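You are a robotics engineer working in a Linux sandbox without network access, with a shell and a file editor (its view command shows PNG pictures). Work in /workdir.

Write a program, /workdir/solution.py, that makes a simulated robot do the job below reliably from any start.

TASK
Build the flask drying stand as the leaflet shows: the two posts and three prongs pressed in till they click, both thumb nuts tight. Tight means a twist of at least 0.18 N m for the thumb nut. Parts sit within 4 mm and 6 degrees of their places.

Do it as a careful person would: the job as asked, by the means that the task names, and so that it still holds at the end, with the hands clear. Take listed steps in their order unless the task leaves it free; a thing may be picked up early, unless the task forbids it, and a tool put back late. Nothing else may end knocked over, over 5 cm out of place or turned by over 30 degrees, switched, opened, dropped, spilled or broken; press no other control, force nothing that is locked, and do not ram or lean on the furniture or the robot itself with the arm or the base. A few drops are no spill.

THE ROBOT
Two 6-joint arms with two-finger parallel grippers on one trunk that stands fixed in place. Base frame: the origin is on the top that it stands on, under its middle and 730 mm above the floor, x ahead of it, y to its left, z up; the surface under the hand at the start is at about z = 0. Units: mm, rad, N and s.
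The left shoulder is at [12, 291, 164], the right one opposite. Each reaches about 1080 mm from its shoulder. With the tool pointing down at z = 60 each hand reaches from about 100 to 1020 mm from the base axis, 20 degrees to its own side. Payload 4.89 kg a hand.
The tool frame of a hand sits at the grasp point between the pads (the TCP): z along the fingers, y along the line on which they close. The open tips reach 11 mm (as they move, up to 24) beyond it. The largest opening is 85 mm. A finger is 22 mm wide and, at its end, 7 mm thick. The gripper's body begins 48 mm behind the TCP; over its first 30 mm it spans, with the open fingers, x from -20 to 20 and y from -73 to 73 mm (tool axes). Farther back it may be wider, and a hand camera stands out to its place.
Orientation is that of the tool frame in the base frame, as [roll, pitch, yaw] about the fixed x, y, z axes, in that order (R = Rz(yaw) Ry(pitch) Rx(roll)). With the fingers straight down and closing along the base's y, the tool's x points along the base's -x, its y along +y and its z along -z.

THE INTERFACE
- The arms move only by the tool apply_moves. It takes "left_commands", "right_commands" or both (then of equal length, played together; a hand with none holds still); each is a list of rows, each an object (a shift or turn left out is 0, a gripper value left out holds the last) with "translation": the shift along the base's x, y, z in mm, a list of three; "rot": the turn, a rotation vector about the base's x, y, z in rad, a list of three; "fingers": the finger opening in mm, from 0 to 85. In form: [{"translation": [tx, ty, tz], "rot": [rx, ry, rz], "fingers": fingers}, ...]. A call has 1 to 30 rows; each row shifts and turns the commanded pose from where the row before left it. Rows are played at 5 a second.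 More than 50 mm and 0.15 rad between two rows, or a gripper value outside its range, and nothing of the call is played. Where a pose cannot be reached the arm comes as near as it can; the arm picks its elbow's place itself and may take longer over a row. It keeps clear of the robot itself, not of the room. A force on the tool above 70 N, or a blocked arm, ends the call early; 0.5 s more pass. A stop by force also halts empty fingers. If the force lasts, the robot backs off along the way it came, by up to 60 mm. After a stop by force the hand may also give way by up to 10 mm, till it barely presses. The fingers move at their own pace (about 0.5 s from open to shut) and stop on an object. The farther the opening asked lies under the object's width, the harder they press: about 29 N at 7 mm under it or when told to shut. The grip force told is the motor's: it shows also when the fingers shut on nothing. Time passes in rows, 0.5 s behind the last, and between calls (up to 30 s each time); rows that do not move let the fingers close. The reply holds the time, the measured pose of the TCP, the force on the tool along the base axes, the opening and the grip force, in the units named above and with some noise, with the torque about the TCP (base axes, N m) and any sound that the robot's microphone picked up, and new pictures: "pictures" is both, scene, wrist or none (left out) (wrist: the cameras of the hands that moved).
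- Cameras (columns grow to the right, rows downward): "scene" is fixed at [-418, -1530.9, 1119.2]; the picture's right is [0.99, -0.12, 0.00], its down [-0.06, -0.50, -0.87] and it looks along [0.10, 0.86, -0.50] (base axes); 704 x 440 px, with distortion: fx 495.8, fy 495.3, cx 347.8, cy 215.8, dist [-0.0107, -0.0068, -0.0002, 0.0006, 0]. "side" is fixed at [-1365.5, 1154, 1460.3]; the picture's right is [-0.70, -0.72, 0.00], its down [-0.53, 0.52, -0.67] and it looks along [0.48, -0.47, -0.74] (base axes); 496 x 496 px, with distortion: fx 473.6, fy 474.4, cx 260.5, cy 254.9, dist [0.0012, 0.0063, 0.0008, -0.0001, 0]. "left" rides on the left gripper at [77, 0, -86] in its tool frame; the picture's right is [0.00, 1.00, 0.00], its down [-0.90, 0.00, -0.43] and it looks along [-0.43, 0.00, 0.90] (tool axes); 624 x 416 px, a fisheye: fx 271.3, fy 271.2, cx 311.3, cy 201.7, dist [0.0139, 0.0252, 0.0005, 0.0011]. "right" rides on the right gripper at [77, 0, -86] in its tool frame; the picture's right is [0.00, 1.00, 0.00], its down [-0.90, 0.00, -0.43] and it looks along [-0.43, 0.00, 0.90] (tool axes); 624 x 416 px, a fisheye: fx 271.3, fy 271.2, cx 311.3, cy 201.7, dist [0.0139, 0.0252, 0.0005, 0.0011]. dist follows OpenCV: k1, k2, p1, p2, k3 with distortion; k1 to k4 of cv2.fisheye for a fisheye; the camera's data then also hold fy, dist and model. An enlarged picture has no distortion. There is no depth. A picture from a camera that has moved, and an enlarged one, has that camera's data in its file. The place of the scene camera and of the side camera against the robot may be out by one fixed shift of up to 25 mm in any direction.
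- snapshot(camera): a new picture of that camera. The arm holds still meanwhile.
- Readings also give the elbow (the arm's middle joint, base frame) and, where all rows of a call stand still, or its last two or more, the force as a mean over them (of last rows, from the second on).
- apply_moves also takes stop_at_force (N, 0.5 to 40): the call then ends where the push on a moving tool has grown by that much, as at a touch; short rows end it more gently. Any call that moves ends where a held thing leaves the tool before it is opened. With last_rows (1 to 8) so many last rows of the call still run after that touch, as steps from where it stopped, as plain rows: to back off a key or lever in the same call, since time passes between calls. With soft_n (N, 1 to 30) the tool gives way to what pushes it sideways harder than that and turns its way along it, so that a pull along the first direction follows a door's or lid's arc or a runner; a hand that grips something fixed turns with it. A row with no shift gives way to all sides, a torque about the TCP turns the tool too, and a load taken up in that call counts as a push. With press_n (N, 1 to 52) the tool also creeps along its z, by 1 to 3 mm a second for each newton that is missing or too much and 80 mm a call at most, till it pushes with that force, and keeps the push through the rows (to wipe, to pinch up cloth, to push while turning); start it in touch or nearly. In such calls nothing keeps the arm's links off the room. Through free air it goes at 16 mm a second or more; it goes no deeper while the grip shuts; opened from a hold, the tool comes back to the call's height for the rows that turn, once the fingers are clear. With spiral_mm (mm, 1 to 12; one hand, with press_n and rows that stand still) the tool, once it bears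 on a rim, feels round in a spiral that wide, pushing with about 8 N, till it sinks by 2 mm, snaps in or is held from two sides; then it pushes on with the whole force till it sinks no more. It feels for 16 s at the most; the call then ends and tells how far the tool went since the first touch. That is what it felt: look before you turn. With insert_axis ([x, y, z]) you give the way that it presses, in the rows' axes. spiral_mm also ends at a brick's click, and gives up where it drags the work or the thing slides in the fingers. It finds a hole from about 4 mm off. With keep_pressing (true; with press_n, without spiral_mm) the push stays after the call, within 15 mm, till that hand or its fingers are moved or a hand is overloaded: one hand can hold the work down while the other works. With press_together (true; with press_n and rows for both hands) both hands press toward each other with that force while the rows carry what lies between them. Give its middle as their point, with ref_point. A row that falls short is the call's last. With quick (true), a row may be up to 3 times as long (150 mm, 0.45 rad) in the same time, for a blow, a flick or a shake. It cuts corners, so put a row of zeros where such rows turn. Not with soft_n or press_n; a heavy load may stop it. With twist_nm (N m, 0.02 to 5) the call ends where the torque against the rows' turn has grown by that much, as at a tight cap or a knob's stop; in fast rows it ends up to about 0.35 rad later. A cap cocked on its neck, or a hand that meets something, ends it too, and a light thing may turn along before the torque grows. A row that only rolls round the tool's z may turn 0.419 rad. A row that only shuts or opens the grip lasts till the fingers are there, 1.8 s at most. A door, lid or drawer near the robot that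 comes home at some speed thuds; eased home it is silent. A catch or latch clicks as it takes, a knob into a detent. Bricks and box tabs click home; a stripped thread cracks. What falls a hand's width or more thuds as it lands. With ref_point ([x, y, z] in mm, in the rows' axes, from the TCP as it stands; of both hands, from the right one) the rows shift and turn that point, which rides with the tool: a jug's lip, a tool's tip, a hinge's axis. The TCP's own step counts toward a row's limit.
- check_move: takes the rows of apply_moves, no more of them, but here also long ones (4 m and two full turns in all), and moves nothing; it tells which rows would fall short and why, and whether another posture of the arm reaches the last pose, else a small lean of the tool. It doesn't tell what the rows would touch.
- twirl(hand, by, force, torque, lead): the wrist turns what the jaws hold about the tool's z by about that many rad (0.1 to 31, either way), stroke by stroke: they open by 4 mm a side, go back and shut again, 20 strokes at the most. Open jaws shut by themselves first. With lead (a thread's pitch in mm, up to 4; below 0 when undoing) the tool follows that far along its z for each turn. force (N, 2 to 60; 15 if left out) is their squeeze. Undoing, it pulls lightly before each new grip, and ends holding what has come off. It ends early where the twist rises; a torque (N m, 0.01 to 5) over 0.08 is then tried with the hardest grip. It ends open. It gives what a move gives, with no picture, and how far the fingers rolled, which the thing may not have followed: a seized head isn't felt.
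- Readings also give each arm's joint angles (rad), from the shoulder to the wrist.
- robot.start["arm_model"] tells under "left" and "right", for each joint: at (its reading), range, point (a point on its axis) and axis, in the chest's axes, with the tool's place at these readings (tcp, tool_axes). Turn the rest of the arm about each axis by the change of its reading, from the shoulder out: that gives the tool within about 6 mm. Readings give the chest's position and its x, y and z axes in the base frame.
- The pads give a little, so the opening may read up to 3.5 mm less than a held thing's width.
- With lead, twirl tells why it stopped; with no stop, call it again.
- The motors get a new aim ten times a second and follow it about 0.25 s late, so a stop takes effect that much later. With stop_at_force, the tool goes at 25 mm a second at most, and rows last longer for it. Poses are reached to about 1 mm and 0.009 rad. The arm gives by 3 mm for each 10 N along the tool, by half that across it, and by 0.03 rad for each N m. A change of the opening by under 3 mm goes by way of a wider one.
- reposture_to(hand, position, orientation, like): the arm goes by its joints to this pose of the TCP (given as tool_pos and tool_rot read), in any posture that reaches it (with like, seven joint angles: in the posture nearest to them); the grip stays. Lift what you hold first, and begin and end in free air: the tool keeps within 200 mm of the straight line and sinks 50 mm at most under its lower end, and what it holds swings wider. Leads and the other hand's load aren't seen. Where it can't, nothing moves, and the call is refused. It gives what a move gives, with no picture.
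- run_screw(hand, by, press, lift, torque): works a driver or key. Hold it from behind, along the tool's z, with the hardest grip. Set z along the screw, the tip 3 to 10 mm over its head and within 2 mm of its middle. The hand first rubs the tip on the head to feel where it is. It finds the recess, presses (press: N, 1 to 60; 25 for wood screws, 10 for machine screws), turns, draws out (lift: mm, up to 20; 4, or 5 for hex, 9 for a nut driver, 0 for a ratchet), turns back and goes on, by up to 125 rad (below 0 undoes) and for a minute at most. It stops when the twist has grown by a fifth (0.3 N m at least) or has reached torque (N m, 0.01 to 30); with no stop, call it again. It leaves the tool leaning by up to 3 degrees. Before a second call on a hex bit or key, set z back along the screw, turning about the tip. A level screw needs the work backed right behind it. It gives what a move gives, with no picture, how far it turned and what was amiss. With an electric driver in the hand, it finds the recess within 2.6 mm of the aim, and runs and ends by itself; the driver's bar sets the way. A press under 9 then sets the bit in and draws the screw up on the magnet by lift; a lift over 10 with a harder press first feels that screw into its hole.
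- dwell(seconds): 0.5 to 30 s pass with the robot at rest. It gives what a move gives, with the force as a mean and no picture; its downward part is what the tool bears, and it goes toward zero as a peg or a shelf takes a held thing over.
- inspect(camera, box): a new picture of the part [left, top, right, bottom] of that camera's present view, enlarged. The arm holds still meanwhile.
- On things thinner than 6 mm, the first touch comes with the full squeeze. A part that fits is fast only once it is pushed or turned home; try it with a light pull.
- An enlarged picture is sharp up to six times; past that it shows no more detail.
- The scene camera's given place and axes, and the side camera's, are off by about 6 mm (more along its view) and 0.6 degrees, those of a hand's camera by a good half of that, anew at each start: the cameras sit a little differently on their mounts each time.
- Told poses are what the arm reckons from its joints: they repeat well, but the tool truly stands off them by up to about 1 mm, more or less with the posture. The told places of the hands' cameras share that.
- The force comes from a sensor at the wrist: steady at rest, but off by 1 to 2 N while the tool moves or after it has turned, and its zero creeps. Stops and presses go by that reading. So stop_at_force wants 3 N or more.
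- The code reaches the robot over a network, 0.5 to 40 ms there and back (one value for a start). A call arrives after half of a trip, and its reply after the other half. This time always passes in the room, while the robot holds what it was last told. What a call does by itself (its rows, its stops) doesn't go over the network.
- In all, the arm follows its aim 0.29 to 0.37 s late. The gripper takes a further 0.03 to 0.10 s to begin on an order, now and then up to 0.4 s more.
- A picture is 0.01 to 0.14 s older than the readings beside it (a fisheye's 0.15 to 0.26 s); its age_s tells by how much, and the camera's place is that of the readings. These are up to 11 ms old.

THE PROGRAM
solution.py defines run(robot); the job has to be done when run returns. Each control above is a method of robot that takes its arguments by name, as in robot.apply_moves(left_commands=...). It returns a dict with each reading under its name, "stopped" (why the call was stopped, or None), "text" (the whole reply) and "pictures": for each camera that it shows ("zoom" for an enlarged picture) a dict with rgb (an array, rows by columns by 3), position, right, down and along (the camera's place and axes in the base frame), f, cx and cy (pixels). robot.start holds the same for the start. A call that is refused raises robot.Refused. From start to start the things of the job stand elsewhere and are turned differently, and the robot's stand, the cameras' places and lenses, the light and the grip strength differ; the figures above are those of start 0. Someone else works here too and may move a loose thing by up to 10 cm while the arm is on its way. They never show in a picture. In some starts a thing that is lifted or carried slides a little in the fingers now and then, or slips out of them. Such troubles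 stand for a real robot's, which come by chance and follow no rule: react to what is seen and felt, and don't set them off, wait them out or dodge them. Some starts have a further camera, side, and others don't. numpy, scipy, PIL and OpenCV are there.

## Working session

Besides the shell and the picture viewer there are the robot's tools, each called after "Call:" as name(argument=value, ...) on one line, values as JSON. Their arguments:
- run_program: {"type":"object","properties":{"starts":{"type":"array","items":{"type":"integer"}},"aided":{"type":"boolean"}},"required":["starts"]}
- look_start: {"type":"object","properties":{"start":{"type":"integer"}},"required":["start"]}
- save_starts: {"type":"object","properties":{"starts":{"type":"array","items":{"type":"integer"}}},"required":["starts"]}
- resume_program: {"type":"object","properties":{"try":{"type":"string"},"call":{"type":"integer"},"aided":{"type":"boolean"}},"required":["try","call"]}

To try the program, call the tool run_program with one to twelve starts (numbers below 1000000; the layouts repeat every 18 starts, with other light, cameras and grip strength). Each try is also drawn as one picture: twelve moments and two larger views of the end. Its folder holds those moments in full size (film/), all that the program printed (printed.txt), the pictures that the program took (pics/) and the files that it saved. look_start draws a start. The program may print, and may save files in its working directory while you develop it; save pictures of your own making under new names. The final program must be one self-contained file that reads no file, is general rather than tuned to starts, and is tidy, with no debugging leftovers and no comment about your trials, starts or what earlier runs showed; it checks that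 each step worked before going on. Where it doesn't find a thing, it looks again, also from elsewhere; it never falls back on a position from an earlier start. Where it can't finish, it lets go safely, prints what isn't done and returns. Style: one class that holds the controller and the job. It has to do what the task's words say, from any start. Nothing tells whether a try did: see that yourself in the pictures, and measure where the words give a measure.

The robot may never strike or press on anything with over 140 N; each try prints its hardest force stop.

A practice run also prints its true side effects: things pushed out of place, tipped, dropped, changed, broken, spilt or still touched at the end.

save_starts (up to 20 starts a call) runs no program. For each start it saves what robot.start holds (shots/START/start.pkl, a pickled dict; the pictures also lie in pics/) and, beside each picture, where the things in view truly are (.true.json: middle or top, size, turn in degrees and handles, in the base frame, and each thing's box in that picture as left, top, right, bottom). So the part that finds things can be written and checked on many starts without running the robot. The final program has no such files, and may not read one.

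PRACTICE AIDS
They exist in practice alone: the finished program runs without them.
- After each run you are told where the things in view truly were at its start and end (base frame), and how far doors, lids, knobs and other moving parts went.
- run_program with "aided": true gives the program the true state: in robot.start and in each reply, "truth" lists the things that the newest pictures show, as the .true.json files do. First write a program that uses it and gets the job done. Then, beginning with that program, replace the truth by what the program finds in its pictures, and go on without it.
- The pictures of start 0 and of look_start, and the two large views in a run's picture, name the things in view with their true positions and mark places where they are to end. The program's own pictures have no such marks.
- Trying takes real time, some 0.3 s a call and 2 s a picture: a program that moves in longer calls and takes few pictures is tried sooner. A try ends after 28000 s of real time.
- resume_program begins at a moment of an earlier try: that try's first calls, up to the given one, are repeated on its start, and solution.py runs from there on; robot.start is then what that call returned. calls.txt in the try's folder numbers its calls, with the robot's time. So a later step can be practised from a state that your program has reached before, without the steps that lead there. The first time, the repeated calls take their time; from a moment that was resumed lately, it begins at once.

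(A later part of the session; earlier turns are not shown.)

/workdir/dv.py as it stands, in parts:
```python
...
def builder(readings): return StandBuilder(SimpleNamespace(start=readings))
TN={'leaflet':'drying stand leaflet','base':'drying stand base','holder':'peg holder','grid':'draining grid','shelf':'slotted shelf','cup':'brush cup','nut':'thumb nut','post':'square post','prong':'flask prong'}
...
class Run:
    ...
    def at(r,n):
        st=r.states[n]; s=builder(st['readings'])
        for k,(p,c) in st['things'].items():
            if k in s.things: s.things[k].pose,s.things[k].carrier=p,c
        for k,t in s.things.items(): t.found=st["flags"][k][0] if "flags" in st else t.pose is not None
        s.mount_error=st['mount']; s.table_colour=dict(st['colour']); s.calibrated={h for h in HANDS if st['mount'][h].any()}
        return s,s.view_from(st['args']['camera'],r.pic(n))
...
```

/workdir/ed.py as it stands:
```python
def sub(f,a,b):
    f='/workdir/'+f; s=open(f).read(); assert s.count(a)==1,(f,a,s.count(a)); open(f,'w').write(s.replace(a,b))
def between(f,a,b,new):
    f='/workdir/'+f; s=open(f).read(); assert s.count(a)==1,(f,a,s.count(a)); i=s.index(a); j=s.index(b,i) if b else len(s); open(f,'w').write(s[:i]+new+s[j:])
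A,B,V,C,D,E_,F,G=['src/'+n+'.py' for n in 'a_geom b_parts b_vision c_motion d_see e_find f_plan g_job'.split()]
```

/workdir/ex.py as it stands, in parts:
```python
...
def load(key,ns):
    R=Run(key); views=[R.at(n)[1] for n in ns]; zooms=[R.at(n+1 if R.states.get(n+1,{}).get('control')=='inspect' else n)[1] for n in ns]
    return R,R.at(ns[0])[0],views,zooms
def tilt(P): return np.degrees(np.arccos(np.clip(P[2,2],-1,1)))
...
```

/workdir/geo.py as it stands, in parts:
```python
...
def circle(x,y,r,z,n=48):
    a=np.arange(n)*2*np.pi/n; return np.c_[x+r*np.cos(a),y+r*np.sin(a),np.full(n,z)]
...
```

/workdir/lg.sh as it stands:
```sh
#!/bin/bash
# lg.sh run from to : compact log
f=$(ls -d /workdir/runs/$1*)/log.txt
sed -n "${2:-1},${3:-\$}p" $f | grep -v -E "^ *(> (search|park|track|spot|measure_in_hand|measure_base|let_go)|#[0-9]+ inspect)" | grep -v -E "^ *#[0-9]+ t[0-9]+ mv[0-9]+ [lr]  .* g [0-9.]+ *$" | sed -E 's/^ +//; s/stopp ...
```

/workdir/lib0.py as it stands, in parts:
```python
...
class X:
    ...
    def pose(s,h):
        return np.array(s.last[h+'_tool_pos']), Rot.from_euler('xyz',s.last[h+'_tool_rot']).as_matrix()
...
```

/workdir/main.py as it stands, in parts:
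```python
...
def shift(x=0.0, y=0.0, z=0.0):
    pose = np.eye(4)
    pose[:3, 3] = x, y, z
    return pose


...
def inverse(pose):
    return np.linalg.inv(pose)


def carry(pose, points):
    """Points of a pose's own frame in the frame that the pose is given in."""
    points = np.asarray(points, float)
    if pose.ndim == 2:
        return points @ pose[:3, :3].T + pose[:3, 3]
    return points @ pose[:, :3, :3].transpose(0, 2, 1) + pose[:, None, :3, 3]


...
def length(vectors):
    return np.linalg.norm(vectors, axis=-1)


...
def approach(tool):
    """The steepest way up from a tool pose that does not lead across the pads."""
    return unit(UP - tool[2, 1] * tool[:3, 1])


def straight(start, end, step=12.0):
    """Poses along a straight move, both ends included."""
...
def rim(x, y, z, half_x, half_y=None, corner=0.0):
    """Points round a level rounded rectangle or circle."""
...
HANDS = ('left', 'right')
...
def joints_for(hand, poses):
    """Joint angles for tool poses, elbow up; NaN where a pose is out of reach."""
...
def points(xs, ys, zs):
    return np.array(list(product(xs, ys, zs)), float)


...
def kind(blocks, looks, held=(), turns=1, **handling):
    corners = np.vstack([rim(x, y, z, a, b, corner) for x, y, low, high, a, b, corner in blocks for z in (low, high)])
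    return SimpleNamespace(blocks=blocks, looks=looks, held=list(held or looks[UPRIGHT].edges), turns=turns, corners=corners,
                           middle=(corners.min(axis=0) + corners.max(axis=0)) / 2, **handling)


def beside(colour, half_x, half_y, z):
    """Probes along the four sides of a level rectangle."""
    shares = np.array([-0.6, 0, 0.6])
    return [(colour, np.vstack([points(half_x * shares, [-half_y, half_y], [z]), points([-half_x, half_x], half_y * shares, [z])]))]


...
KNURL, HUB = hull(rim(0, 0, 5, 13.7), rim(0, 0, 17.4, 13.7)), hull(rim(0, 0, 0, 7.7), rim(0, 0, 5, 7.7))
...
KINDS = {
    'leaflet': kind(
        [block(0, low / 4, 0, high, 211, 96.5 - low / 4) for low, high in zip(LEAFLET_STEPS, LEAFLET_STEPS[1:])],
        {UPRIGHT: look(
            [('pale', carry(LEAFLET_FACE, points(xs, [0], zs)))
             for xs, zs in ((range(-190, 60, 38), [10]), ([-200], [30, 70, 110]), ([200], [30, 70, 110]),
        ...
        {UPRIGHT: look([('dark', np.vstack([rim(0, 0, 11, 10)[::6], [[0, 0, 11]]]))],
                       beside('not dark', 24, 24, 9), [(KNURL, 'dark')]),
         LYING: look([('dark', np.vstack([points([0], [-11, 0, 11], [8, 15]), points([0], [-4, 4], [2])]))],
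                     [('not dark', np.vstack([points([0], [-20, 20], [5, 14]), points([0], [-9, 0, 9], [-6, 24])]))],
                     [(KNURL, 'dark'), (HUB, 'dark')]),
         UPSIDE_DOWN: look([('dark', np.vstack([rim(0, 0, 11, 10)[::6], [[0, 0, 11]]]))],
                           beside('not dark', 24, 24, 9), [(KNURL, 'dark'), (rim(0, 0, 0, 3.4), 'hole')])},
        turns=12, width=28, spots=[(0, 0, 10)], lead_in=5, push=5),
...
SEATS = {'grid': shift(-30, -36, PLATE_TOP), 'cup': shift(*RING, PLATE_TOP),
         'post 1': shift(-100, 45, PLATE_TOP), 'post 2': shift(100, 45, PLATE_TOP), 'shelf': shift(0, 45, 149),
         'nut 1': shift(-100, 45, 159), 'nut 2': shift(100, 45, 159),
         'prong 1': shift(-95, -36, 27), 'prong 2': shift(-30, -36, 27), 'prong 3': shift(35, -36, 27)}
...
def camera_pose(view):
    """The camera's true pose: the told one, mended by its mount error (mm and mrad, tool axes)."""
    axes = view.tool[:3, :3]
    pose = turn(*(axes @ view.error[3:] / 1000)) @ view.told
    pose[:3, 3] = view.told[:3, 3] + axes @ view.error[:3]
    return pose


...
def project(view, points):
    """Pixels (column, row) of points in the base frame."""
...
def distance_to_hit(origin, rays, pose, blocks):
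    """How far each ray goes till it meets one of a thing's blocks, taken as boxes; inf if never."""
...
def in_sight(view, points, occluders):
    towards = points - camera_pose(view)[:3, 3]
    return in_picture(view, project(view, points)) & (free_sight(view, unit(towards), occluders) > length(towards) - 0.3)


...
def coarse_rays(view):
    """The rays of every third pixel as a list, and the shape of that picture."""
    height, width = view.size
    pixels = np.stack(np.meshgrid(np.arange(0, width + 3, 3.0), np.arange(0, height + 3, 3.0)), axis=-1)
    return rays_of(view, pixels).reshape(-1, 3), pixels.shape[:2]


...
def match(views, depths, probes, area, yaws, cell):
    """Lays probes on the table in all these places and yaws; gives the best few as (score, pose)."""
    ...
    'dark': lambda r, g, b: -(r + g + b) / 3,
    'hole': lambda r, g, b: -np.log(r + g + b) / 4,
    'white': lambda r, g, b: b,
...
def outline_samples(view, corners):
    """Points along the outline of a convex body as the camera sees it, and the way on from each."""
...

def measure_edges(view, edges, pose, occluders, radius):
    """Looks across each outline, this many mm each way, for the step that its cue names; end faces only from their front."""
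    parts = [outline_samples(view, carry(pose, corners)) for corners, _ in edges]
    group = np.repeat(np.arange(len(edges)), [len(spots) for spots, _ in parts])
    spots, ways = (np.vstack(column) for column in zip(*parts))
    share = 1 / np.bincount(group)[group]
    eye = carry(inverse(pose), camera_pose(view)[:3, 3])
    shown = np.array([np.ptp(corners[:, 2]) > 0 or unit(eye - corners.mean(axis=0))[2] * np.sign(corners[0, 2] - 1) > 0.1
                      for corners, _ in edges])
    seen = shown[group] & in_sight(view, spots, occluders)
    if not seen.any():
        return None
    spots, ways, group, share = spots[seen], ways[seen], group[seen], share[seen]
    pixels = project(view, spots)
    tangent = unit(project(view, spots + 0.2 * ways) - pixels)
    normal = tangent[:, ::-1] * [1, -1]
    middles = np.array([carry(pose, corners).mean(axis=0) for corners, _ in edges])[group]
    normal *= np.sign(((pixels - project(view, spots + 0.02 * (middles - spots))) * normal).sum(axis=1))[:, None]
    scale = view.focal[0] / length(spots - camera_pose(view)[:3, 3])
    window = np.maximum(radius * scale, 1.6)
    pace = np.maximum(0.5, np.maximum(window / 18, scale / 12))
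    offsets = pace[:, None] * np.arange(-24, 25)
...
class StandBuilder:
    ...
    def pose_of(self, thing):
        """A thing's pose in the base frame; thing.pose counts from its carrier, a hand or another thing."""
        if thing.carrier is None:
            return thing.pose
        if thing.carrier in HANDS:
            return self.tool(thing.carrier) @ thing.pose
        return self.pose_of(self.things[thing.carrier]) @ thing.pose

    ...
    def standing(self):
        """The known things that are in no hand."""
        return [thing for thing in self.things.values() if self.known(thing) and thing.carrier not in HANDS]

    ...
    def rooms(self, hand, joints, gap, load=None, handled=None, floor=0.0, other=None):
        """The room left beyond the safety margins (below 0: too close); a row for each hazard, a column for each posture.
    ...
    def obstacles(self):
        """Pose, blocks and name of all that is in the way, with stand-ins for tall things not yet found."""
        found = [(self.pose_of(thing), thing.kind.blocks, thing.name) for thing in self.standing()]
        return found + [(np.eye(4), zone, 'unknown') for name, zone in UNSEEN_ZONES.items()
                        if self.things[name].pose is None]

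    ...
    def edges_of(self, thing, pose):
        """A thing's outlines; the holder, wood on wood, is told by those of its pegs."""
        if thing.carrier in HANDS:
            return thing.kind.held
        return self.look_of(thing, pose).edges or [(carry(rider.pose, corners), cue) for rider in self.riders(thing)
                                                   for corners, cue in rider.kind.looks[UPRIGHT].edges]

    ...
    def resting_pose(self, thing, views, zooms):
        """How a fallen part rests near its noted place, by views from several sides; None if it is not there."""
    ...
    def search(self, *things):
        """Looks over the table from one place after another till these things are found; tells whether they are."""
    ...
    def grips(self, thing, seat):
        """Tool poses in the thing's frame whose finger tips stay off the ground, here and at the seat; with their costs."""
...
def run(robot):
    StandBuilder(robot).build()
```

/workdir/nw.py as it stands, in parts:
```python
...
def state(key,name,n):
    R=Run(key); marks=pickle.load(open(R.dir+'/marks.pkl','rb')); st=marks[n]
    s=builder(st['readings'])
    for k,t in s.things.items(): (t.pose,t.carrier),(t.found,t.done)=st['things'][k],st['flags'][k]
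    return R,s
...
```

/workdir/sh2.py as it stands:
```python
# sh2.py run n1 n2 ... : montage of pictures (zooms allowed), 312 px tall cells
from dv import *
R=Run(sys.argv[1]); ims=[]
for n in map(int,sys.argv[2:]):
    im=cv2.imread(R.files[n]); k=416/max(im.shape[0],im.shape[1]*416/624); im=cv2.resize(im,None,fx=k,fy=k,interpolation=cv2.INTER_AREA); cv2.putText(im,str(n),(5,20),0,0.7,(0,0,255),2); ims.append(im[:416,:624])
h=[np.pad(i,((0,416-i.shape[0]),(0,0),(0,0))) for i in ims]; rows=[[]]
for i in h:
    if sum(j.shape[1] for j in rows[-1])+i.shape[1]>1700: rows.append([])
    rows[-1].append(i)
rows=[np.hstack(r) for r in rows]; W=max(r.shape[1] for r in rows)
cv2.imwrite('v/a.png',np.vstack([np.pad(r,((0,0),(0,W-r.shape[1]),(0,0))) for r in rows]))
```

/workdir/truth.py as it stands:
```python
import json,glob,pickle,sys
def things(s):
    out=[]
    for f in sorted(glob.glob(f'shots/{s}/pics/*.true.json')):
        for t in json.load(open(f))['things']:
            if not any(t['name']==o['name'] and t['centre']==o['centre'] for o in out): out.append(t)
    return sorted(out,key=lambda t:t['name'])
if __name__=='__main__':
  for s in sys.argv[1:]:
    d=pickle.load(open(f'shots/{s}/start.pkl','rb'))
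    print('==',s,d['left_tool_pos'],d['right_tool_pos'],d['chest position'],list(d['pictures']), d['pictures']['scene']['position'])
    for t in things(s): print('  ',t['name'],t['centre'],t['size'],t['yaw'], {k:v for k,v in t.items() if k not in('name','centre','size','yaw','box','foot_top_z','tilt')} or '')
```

```bash
cd /workdir; cat > zn.py <<'E'
# zn.py run thing n... : crop round the thing's believed place with its outline
from dv import *
R=Run(sys.argv[1]); ims=[]
for n in map(int,sys.argv[3:]):
    s,v=R.at(n); th=s.things[sys.argv[2]]; P=s.pose_of(th)
    c=project(v,carry(P,th.kind.middle)[None])[0]; r=length(project(v,carry(P,th.kind.corners))-c).max()*1.7; k=150/r
    M=np.array([[k,0,150-k*c[0]],[0,k,150-k*c[1]]]); raw=cv2.warpAffine(np.clip(v.image**0.6*190,0,255).astype(np.uint8)[:,:,::-1],M,(300,300),flags=cv2.INTER_CUBIC); im=raw.copy()
    for cc,_ in s.edges_of(th,P):
        for u in project(v,outline_samples(v,carry(P,cc))[0]): cv2.circle(im,tuple(int(x) for x in M@[*u,1]),1,(255,0,255),-1)
    cv2.putText(im,str(n),(5,20),0,0.6,(0,0,255),2); ims.append(np.vstack([raw,im]))
rows=[np.hstack((ims[i:i+5]+[0*ims[0]]*5)[:5]) for i in range(0,len(ims),5)]
cv2.imwrite('v/a.png',np.vstack(rows))
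E
sed -n "$(grep -n '#438 snap' runs/023_start78/log.txt | cut -d: -f1),+22p" runs/023_start78/log.txt | grep -E "snapshot|inspect" | awk '{print $1,$2}' | tr '\n' ' '; python3 zn.py 023_start78 "nut 2" 397 400 415 425 428 431 434 439
```

```text
#438 snapshot #439 inspect #440 inspect #442 snapshot #443 inspect #444 inspect #445 inspect 
```

View /workdir/v/a.png

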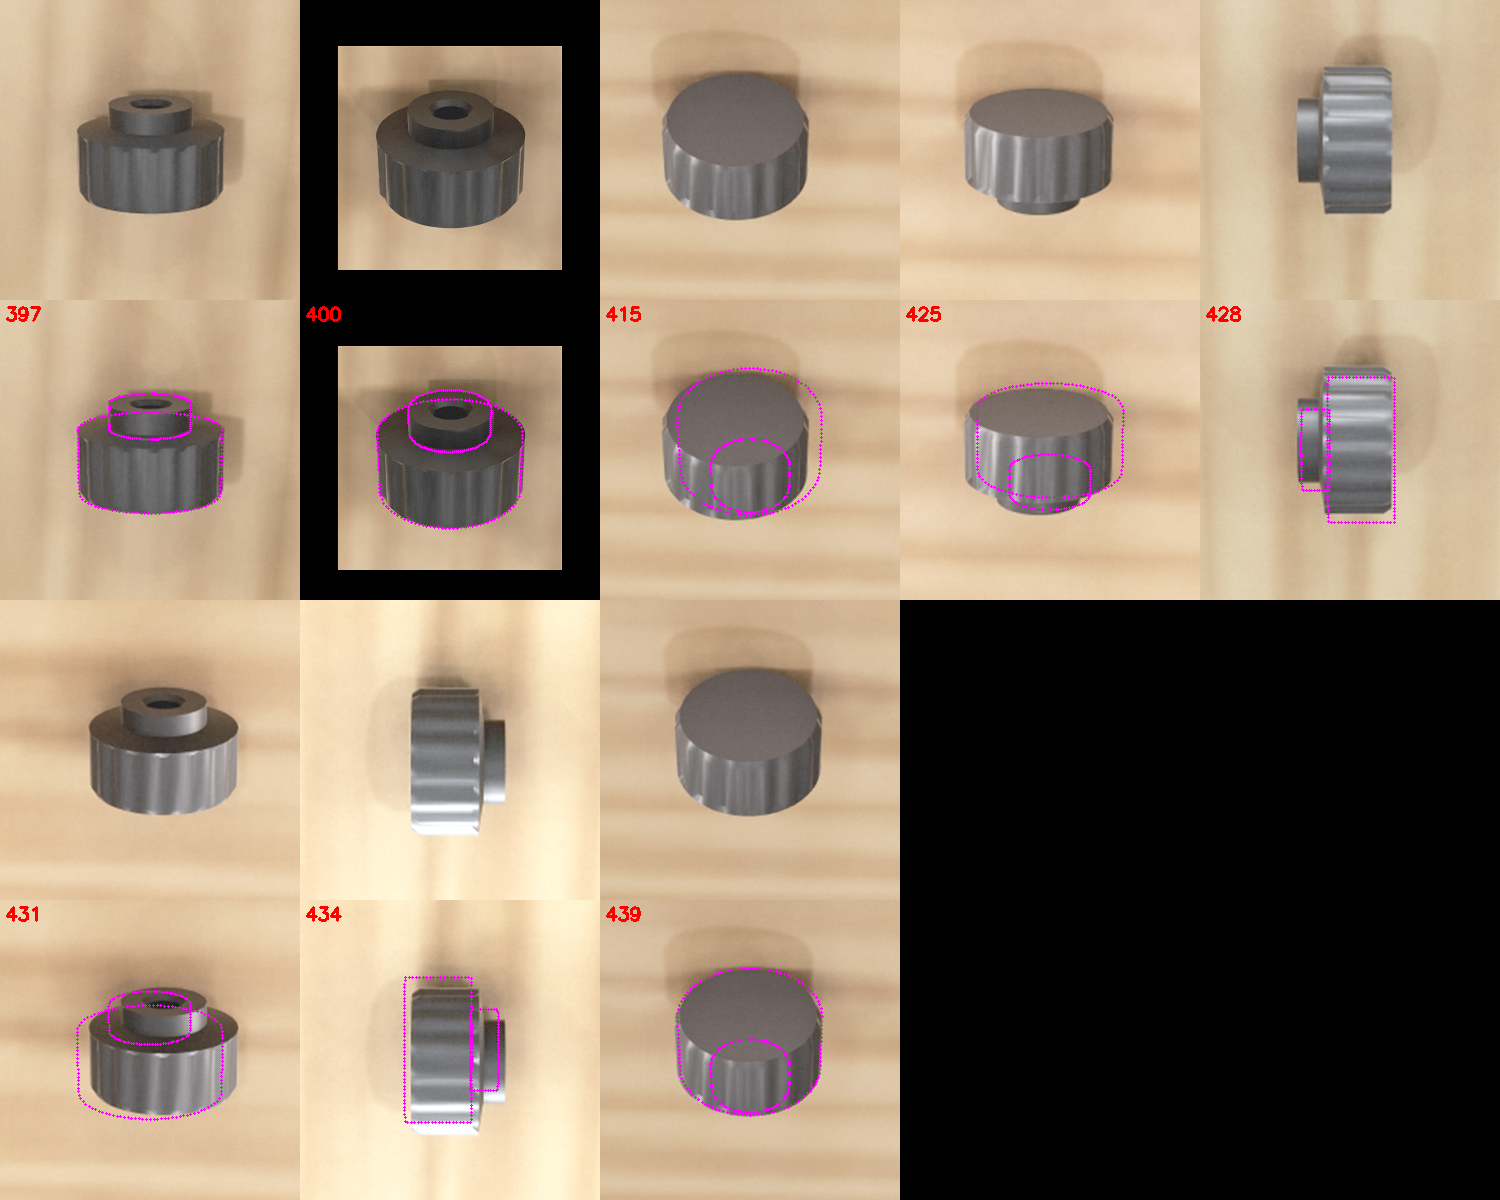

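```bash
cd /workdir; f=runs/023_start89/log.txt; n=$(grep -n "PRINT Setback" $f | sed -n '2p' | cut -d: -f1); W=150 ./lg.sh 023_start89 $((n-4)) $((n+60)) | grep -v -E "^(> pick|< pick|cand|. in_place|> glimpse|> examine)" | uniq | head -40; cat nw2.py
```

```text
> bring shelf left
#261 t438 mv13 l [330.9, 92.3, 232.5] F [-0.9, 0.5, 1.8] Tz 0.01 g 0.0 STOP the held thing left the tool; the commanded pose is now the measured one 
< EXC bring RuntimeError('a move ended early: the held thing left the tool; the commanded pose is now the measured one')
< EXC install RuntimeError('a move ended early: the held thing left the tool; the commanded pose is now the measured one')
PRINT Setback: a move ended early: the held thing left the tool; the commanded pose is now the measured one
> lose shelf
> install shelf
#265 snapshot left 
> sits shelf
fit shelf q 0.12 seen 0.84 moved [-0.08 -0.1 -0.13] [-2. -2. 2.] 
< sits False
< glimpse None
#268 snapshot left 
> sits shelf
fit shelf q 0.18 seen 0.84 moved [-0.11 -0.22 0.01] [2. 1. 0.] 
< sits False
< glimpse None
#271 snapshot left 
> sits shelf
fit shelf q 0.03 seen 0.78 moved [-0.03 -0. 0.02] [0. 0. 0.] 
< sits False
< glimpse None
#274 snapshot left 
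> sits shelf
fit shelf q 0.04 seen 0.86 moved [-0.08 0.05 -0. ] [2. 2. 6.] 
< sits False
< glimpse None
#278 snapshot left 
> sits shelf
fit shelf q 0.14 seen 0.89 moved [0.62 0.52 -0.07] [-1. -2. -3.] 
< sits False
from dv import *
def world(key,st):
    s=builder(st['readings'])
    for k,t in s.things.items(): (t.pose,t.carrier),(t.found,t.done)=st['things'][k],st['flags'][k]
    R=Run(key); tr=[t for n in sorted(R.states) for t in (R.states[n].get('truth') or []) if 'leaflet' in t['name']][0]
    s.things['leaflet'].pose=shift(*tr['centre'][:2])@turn(z=np.radians(tr['yaw'])); s.leaflet_doubt=1.0
    return s
if __name__=='__main__':
  for i,(key,name,n,st) in enumerate(pickle.load(open('nw.pkl','rb'))):
    if i%2!=int(sys.argv[1]) or (key[-2:],name) in(('66','post 1'),('77','post 1')): continue
    s=world(key,st); th=s.things[name]; t0=time.time(); c=carry(th.pose,th.kind.middle); out='direct'
    p=s.plan(th,s.things['base'].pose@SEATS[name])
    if not p:
        out='aside'
        p=next((p for p in (s.plan(th,pl) for way in (UPRIGHT,LYING) if way in th.kind.looks for pl in s.free_places(th,way)) if p),None)
    if not p:
        t1=time.time(); p=s.plan_push(th); ps=s.pushes(th); cr=s.crowding(th,carry(th.pose,th.kind.spots)).min()
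        out='NONE' if not p else 'push %s at %s way %s stroke %d tilt %.0f gain %.0f'%(p.hand[0],(p.point-c*[1,1,0]).round(),p.way[:2],p.stroke,np.degrees(np.arccos(min(1,-p.start[2,2]))),p.gain)
        out+=' (best %.0f crowd %.0f, %.0fs)'%(ps[0].gain if ps else -99,cr,time.time()-t1)
    print(key[-2:],name,c.round(),'axis',th.pose[:2,2].round(1),out,'%.0fs'%(time.time()-t0),flush=True)
```

```bash
cd /workdir; f=runs/023_start89/log.txt; grep -E "glimpse|examine|plan|Setback" $f | tail -n +18 | cut -c1-140 | uniq -c | head -50; python3 sh2.py 023_start89 265 268 271 $(grep -A12 "> examine shelf" $f | grep inspect | tail -3 | sed 's/.*#\([0-9]*\).*/\1/')
```

```text
      1   < examine True at [403.5 199.3   5.4] yaw 163.9 tilt 0.2 
      1   plan grid ('right', array([403., 199.,  23.]), 'tilt 0', 'cost 0.4') 0.2s
      1   plan cup ('right', array([ 305., -294.,   60.]), 'tilt 0', 'cost 0.9') 2.3s
      1   plan post 1 ('right', array([ 470., -129.,  115.]), 'tilt 0', 'cost 0.4') 0.2s
      1   plan post 2 ('right', array([ 460., -175.,  115.]), 'tilt 0', 'cost 0.6') 0.3s
      1   plan shelf ('left', array([531., 322.,  23.]), 'tilt 0', 'cost 0.7') 0.2s
      1 PRINT Setback: a move ended early: stopped in row 11 (left hand): the held thing left the tool; the commanded pose is now the measured one
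      1   > glimpse shelf 330
      1   < glimpse None
      1   > glimpse shelf 330
      1   < glimpse None
      1   > glimpse shelf 330
      1   < glimpse None
      1   > glimpse shelf
      1   < glimpse None
      1   > glimpse shelf
      1   < glimpse None
      1   > glimpse shelf
      1   < glimpse None
      1   > glimpse shelf
      1   < glimpse None
      1   > glimpse shelf
      1   < glimpse None
      1   > glimpse shelf
      1   < glimpse None
      1   > glimpse shelf
      1   < glimpse None
      1   > glimpse shelf
      1   < glimpse None
      1   > glimpse shelf
      1   < glimpse None
      1   > glimpse shelf
      1   < glimpse (array([344.,  75.,  40.]), 1)
      1   > examine shelf
      1   < examine True at [336.8  78.3  37.5] yaw -29.6 tilt 15.6 
      1   plan shelf None 0.5s
      3    plan shelf None 0.5s
      3    plan shelf None 0.6s
      1   plan_push shelf ('right', array([457.,  43.,  38.]), array([-0.49, -0.87,  0.  ]), 20, 'gain 3') 0.5s
      1   > glimpse shelf 330
      1   < glimpse (array([346.,  77.,  40.]), 1)
      1   > examine shelf
      1   < examine True at [337.7  77.7  36. ] yaw 143.8 tilt 13.8 
      1   plan shelf None 0.4s
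      1    plan shelf None 0.4s
      5    plan shelf None 0.5s
      1   plan_push shelf None 0.2s
      1 PRINT Setback: found no way to handle the shelf
      1   plan shelf None 0.5s
      6    plan shelf None 0.5s
```

View /workdir/v/a.png

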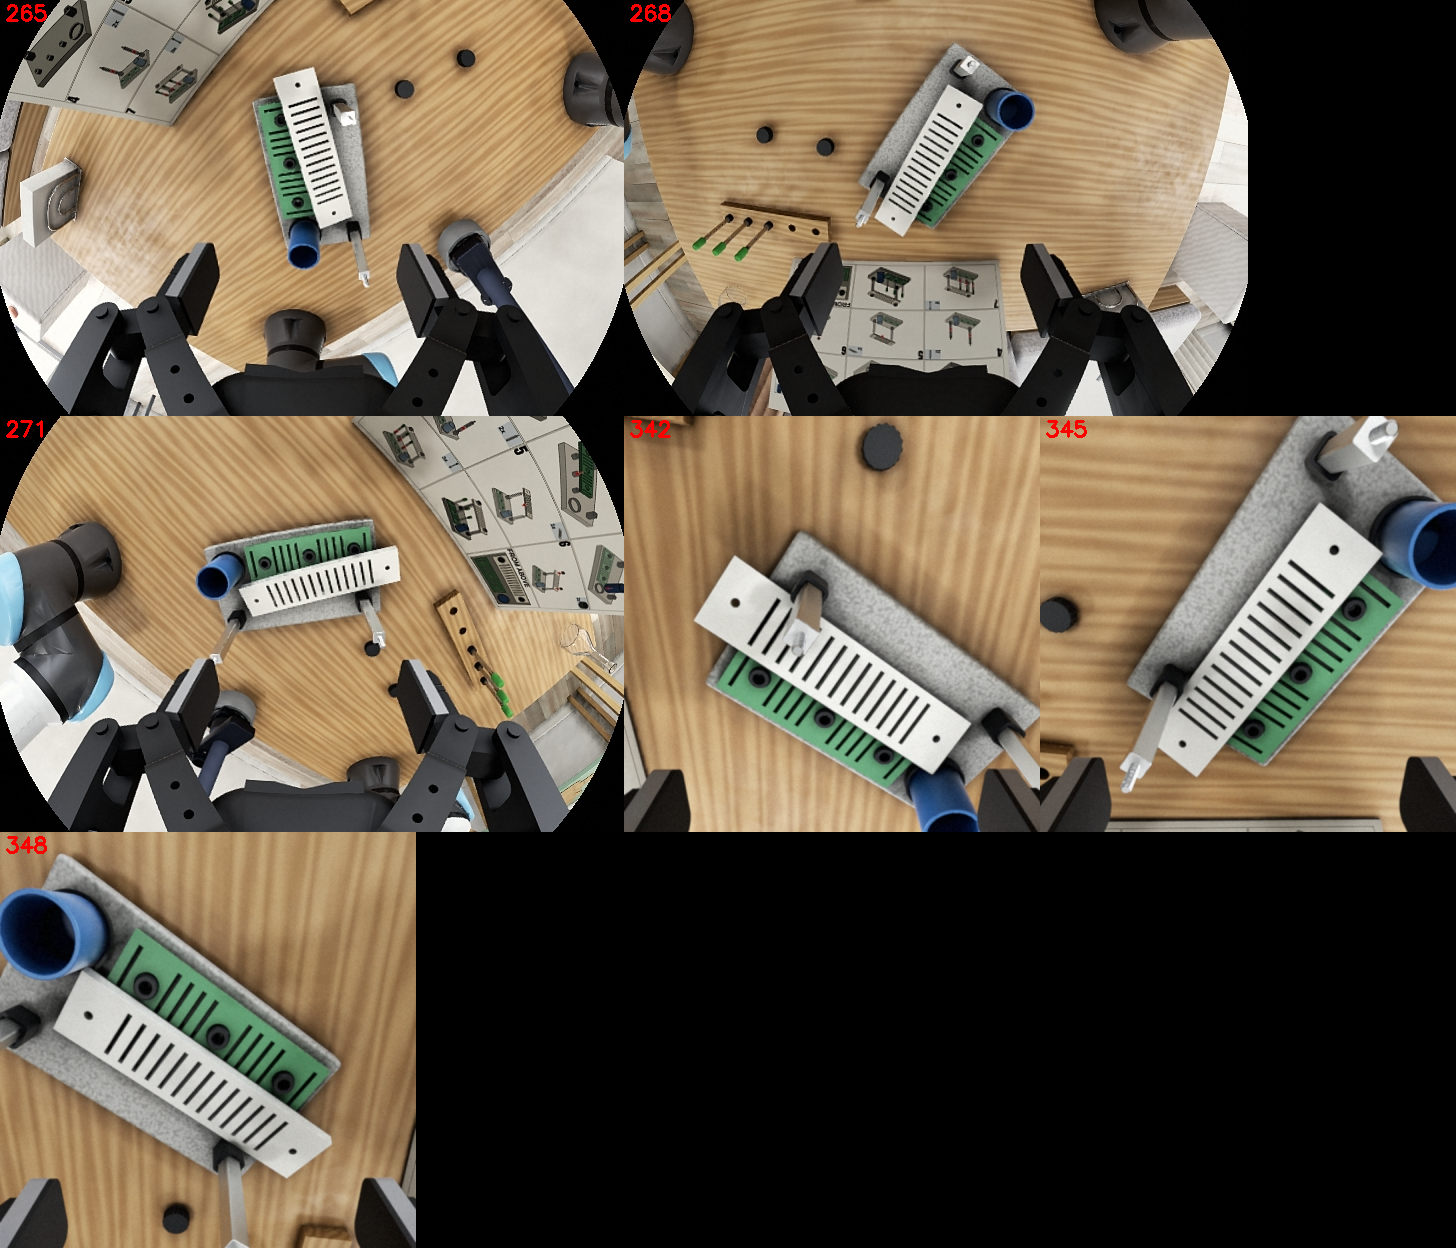

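```bash
cd /workdir; cat > dbg.py <<'E'
from dv import *
R=Run('023_start89')
for n in (265,268,271,274):
    s,v=R.at(n); base=s.things['base'].pose
    rays,shape=coarse_rays(v)
    plate=np.isfinite(distance_to_hit(camera_pose(v)[:3,3],rays,base,KINDS['base'].blocks[:1])).reshape(shape)
    plate=binary_dilation(plate).repeat(3,axis=0).repeat(3,axis=1)[1:v.size[0]+1,1:v.size[1]+1]
    g=np.log(v.image[...,2])[plate&(v.colours['pale']>0.5)]; print(n,np.percentile(g,range(10,100,10)))
m=pickle.load(open(R.dir+'/marks.pkl','rb')); k=sorted(m)[-1]; st=m[k]; print(k)
s=builder(st['readings'])
for k,t in s.things.items(): (t.pose,t.carrier),(t.found,t.done)=st['things'][k],st['flags'][k]
s.leaflet_doubt=1; th=s.things['shelf']; B=s.things['base'].pose
print(carry(inverse(B)@th.pose,points([-118,118],[-28,28],[0])))
names=['housing','self1','self2','other','mast','floor']+[o[2] for o in s.obstacles()]
for off,sl,g in s.grips(th,B@SEATS['shelf']):
    if sl>3: continue
    c=th.pose@g
    for h in HANDS:
        r=s.rooms(h,joints_for(h,straight(c,shift(*30*approach(c))@c,20)),74,handled='shelf').min(axis=1)
        print(h[0],g[:3,3],round(sl,1),[(names[i],round(x,1)) for i,x in enumerate(r) if x<0][:4])
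E
python3 dbg.py | head -50
```

```text
265 [-0.26 -0.13 -0.03  0.06  0.16  0.29  0.37  0.4   0.42]
268 [-0.29 -0.16 -0.07  0.02  0.09  0.17  0.31  0.35  0.37]
271 [-0.27 -0.14 -0.03  0.06  0.14  0.24  0.36  0.4   0.42]
274 [-0.32 -0.19 -0.09 -0.01  0.09  0.17  0.34  0.4   0.42]
348
[[-159.33  -22.9    37.68]
 [-159.     31.52   24.46]
 [  76.67  -24.35   37.5 ]
 [  76.99   30.07   24.28]]
l [-0.05  0.   26.41] 2.5 [('housing', np.float64(-inf))]
r [-0.05  0.   26.41] 2.5 [('post 1', np.float64(-30.4))]
l [-0.04  0.   24.29] 1.0 [('housing', np.float64(-inf))]
r [-0.04  0.   24.29] 1.0 [('post 1', np.float64(-11.2))]
l [-0.05  0.   26.43] 2.5 [('housing', np.float64(-inf))]
r [-0.05  0.   26.43] 2.5 [('post 1', np.float64(-22.7))]
l [-0.05  0.   26.43] 2.5 [('post 2', np.float64(-2.6))]
r [-0.05  0.   26.43] 2.5 [('post 2', np.float64(-2.6))]
l [-0.04  0.   24.29] 1.0 [('post 1', np.float64(-20.3))]
r [-0.04  0.   24.29] 1.0 [('post 1', np.float64(-20.3))]
l [-0.05  0.   26.41] 2.5 [('post 1', np.float64(-30.4))]
r [-0.05  0.   26.41] 2.5 [('post 1', np.float64(-30.4))]
l [-30.05   0.    26.35] 2.5 [('housing', np.float64(-inf))]
r [-30.05   0.    26.35] 2.5 [('post 1', np.float64(-50.7))]
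l [-30.04   0.    24.22] 1.0 [('housing', np.float64(-inf))]
r [-30.04   0.    24.22] 1.0 [('post 1', np.float64(-30.5))]
l [-30.05   0.    26.37] 2.5 [('housing', np.float64(-inf))]
r [-30.05   0.    26.37] 2.5 [('post 1', np.float64(-11.3))]
l [-30.05   0.    26.37] 2.5 [('post 1', np.float64(-19.6))]
r [-30.05   0.    26.37] 2.5 [('post 1', np.float64(-19.6))]
l [-30.04   0.    24.22] 1.0 [('post 1', np.float64(-30.5))]
r [-30.04   0.    24.22] 1.0 [('post 1', np.float64(-30.5))]
l [-30.05   0.    26.35] 2.5 [('post 1', np.float64(-50.7))]
r [-30.05   0.    26.35] 2.5 [('post 1', np.float64(-50.7))]
l [29.95  0.   26.47] 2.5 [('housing', np.float64(-inf))]
r [29.95  0.   26.47] 2.5 [('post 1', np.float64(-14.6))]
l [29.96  0.   24.35] 1.0 [('housing', np.float64(-inf))]
r [29.96  0.   24.35] 1.0 [('post 1', np.float64(-23.5))]
l [29.95  0.   26.5 ] 2.5 [('housing', np.float64(-inf))]
r [29.95  0.   26.5 ] 2.5 []
l [29.95  0.   26.5 ] 2.5 [('post 2', np.float64(-21.8))]
r [29.95  0.   26.5 ] 2.5 [('post 2', np.float64(-21.8))]
l [29.96  0.   24.35] 1.0 [('post 2', np.float64(-8.4))]
r [29.96  0.   24.35] 1.0 [('post 2', np.float64(-8.4))]
l [29.95  0.   26.47] 2.5 [('post 1', np.float64(-18.2))]
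r [29.95  0.   26.47] 2.5 [('post 1', np.float64(-18.2))]
l [-60.05   0.    26.28] 2.5 [('housing', np.float64(-inf))]
r [-60.05   0.    26.28] 2.5 [('base', np.float64(-8.5)), ('post 1', np.float64(-30.6))]
l [-60.04   0.    24.16] 1.0 [('housing', np.float64(-inf))]
r [-60.04   0.    24.16] 1.0 [('base', np.float64(-8.5)), ('post 1', np.float64(-51.0))]
l [-60.05   0.    26.31] 2.5 [('housing', np.float64(-inf))]
```

```bash
cd /workdir; python3 - <<'E'
from ed import *
sub(B,"beside('not dark', 24, 24, 9), [(KNURL, 'dark')]),","beside('not dark', 24, 24, 9), [(KNURL, 'knob')]),")
sub(B,"[(KNURL, 'dark'), (HUB, 'dark')]),","[(KNURL, 'knob'), (HUB, 'knob')]),")
sub(B,"[(KNURL, 'dark'), (rim(0, 0, 0, 3.4), 'hole')])},","[(KNURL, 'knob'), (HUB, 'knob'), (rim(0, 0, 0, 3.4), 'hole')])},")
sub(V,"    'hole': lambda","    'knob': lambda r, g, b: -(r + g + b) / 3,\n    'hole': lambda")
sub(V,'''def measure_edges(view, edges, pose, occluders, radius):''','''def merged(view, outlines):
    """Of these overlapping outlines, the samples that lie on their common silhouette."""
    shapes = [project(view, spots).astype(np.float32) for spots, _ in outlines]
    outside = [[all(other is shape or cv2.pointPolygonTest(other, pixel, False) < 0 for other in shapes)
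                for pixel in shape.tolist()] for shape in shapes]
    return np.concatenate(outside)


def measure_edges(view, edges, pose, occluders, radius):''')
sub(V,"""    seen = shown[group] & in_sight(view, spots, occluders)
""","""    seen = shown[group] & in_sight(view, spots, occluders)
    knob = [part for part, (_, cue) in zip(parts, edges) if cue == 'knob']
    if len(knob) > 1:
        seen[group < len(knob)] &= merged(view, knob)
""")
E
cat ex.py; grep -c "examine nut" runs/02[0-3]*/log.txt | grep -v ":0"
```

```text
# ex.py run n... : replay an examine (snapshots n...) offline, verbose
from dv import *
def load(key,ns):
    R=Run(key); views=[R.at(n)[1] for n in ns]; zooms=[R.at(n+1 if R.states.get(n+1,{}).get('control')=='inspect' else n)[1] for n in ns]
    return R,R.at(ns[0])[0],views,zooms
def tilt(P): return np.degrees(np.arccos(np.clip(P[2,2],-1,1)))
if __name__=='__main__':
    R,s,views,zooms=load(sys.argv[1],[int(a) for a in sys.argv[5:]]); th=s.things[sys.argv[2]]; th.pose=shift(float(sys.argv[3]),float(sys.argv[4]))
    lf=s.loose_fit
    def loud(t,v,g):
        f=lf(t,v,g); print('guess',carry(g,t.kind.middle).round(),'t%.0f'%tilt(g),g[:2,2].round(1),'->',carry(f.pose,t.kind.middle).round(1),'t%.0f q%.2f s%.2f e%.2f'%(tilt(f.pose),f.quality,f.seen,f.evidence),'taken' if s.taken(t,f.pose) else ''); return f
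    s.loose_fit=loud
    P=s.resting_pose(th,views,zooms); print(P if P is None else (carry(P,th.kind.middle),tilt(P)))
    print([(t['centre'],t['tilt']) for t in R.truth(int(sys.argv[5])) if t['name']==TN[th.name.split()[0]]])
runs/020_start56/log.txt:7
runs/022_start67/log.txt:55
runs/022_start69/log.txt:2
runs/022_start72/log.txt:68
runs/022_start73/log.txt:2
runs/022_start75/log.txt:2
runs/022_start76/log.txt:23
runs/023_start78/log.txt:63
runs/023_start84/log.txt:45
```

```bash
cd /workdir; cat > exs.py <<'E'
# exs.py part runs kinds : regression over all logged examines (aided runs)
from ex import *
def cases(runs,kinds):
    for d in sorted(sum([glob.glob('runs/%s_*'%r) for r in runs],[])):
        L=open(d+'/log.txt').read().split('\n'); seen={}; R=None
        for i,l in enumerate(L):
            m=re.match(r' *> examine (\w+( \d)?)',l)
            if not m or m.group(1).split()[0] not in kinds: continue
            g=re.search(r'glimpse \(array\(\[(.*?)\]',L[i-1]); 
            if not g: continue
            g=np.array(eval(g.group(1))); ns=[]
            for k in L[i+1:]:
                if 'examine' in k: break
                mm=re.match(r' *#(\d+) snapshot',k)
                if mm: ns.append(int(mm.group(1)))
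            if len(ns)<2: continue
            key=(m.group(1),*np.round(g[:2]/40)); seen[key]=seen.get(key,0)+1
            if seen[key]<=1: yield os.path.basename(d),m.group(1),g,ns
if __name__=='__main__':
  tot={}
  for i,(key,name,g,ns) in enumerate(cases(sys.argv[2].split(','),sys.argv[3].split(','))):
    if i%2!=int(sys.argv[1]): continue
    R,s,views,zooms=load(key,ns); th=s.things[name]; th.pose=shift(*g[:2]); t0=time.time()
    others=[carry(s.pose_of(o),o.kind.middle) for o in s.standing() if o.kind is th.kind and o is not th and o.found]
    tr=[t for n in ns for t in (R.states[n].get('truth') or []) if t['name']==TN[name.split()[0]] and length((t['centre']-g)[:2])<50 and all(length(t['centre']-o)>6 for o in others)]
    P=s.resting_pose(th,views,zooms); c=None if P is None else carry(P,th.kind.middle)
    if key[:3]=='023': res='?'
    elif not tr: res='ok-none' if P is None else 'FALSE'
    elif P is None: res='MISS'
    else:
        tt=tr[0].get('tilt') or 0; res='ok' if length(c-tr[0]['centre'])<3.5 and min(abs(tilt(P)-tt),abs(tilt(P)+tt-180) if name in('shelf','grid') else 99)<12 else 'WRONG'
    tot[res]=tot.get(res,0)+1
    if res[:2]!='ok' or len(sys.argv)>4: print(res,key[4:],name,ns,g[:2],None if P is None else (c.round().tolist(),round(tilt(P))),tr and (tr[0]['centre'],tr[0].get('tilt')),'%.0fs'%(time.time()-t0),flush=True)
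  print(tot)
E
time (python3 exs.py 0 020,022,023 nut & python3 exs.py 1 020,022,023 nut; wait)
```

```text
MISS start67 nut 1 [556, 559, 562, 565] [353.   8.] None ([361.0, 13.0, 38.0], 90) 2s
MISS start72 nut 2 [507, 510, 513, 516] [457.  -7.] None ([457.0, -5.0, 9.0], 180) 12s
WRONG start75 nut 1 [790, 793, 796, 799] [530. 105.] ([536.0, 104.0, 9.0], 0) ([537.0, 104.0, 11.0], 16) 13s
? start78 nut 2 [424, 427, 430, 433] [418. 141.] ([414.0, 143.0, 14.0], 90) [] 10s
? start78 nut 2 [468, 471, 474, 477] [415. 134.] ([414.0, 143.0, 14.0], 90) [] 10s
? start78 nut 2 [601, 604, 607, 610] [423. 139.] ([414.0, 143.0, 14.0], 90) [] 8s
? start84 nut 1 [360, 363, 366, 369] [215. -97.] ([214.0, -94.0, 9.0], 180) [] 12s
? start84 nut 1 [431, 434, 437, 440] [ 446. -176.] ([445.0, -177.0, 14.0], 90) [] 10s
{'ok-none': 32, 'ok': 4, 'MISS': 1, '?': 5}
? start78 nut 2 [383, 386, 389, 392] [ 296. -178.] ([292.0, -181.0, 14.0], 90) [] 10s
? start78 nut 2 [454, 457, 460, 463] [641. 471.] None [] 1s
? start78 nut 2 [541, 544, 547, 550] [423. 144.] ([414.0, 143.0, 14.0], 90) [] 8s
? start78 nut 2 [631, 634, 637, 640] [630. 454.] None [] 1s
? start84 nut 1 [386, 389, 392, 395] [ 167. -137.] ([167.0, -133.0, 9.0], 180) [] 9s
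{'ok': 7, 'ok-none': 28, 'MISS': 1, 'WRONG': 1, '?': 5}
real	3m57.073s
user	7m13.225s
sys	0m11.649s
```

```bash
cd /workdir; python3 ex.py 022_start72 "nut 2" 457 -7 507 510 513 516 | sort -t q -k2 -r | awk 'NR<=7 || /^\[|None/'; python3 ex.py 022_start67 "nut 1" 353 8 556 559 562 565 | tail -5;  python3 - <<'E'
import subprocess,cv2,numpy as np
ims=[]
for a in (['022_start72','508','511','514','517'],['022_start67','557','560','563','566']):
    subprocess.run(['python3','sh2.py']+a,cwd='/workdir'); ims.append(cv2.imread('/workdir/v/a.png'))
W=max(i.shape[1] for i in ims); cv2.imwrite('/workdir/v/a.png',np.vstack([np.pad(i,((0,0),(0,W-i.shape[1]),(0,0))) for i in ims]))
E
```

```text
guess [464. -11.  32.] t180 [ 0. -0.] -> [462.7 -10.2  28.9] t180 q0.32 s0.36 e-0.09 
guess [465. -16.  33.] t180 [0. 0.] -> [463.6 -11.   31.8] t180 q0.29 s0.36 e-0.13 
guess [460. -31.  52.] t90 [ 1.  -0.1] -> [457.3 -30.9  49.9] t90 q0.20 s0.42 e-0.35 
guess [457. -31.  50.] t90 [ 1. -0.] -> [457.2 -31.1  49.8] t90 q0.20 s0.41 e-0.35 
guess [449. -39.  21.] t90 [1.  0.2] -> [447.7 -39.6  17.9] t90 q0.20 s0.39 e-0.32 
guess [451. -38.  26.] t90 [1.  0.2] -> [448.6 -39.   20.8] t90 q0.19 s0.40 e-0.35 
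guess [451. -43.  14.] t90 [-1. -0.] -> [450.1 -43.9  18.7] t90 q0.18 s0.44 e-0.39 
[([205.0, -104.0, 14.0], 90), ([457.0, -5.0, 9.0], 180)]
None
None
[([323.0, -372.0, 9.0], 0), ([361.0, 13.0, 38.0], 90)]
```

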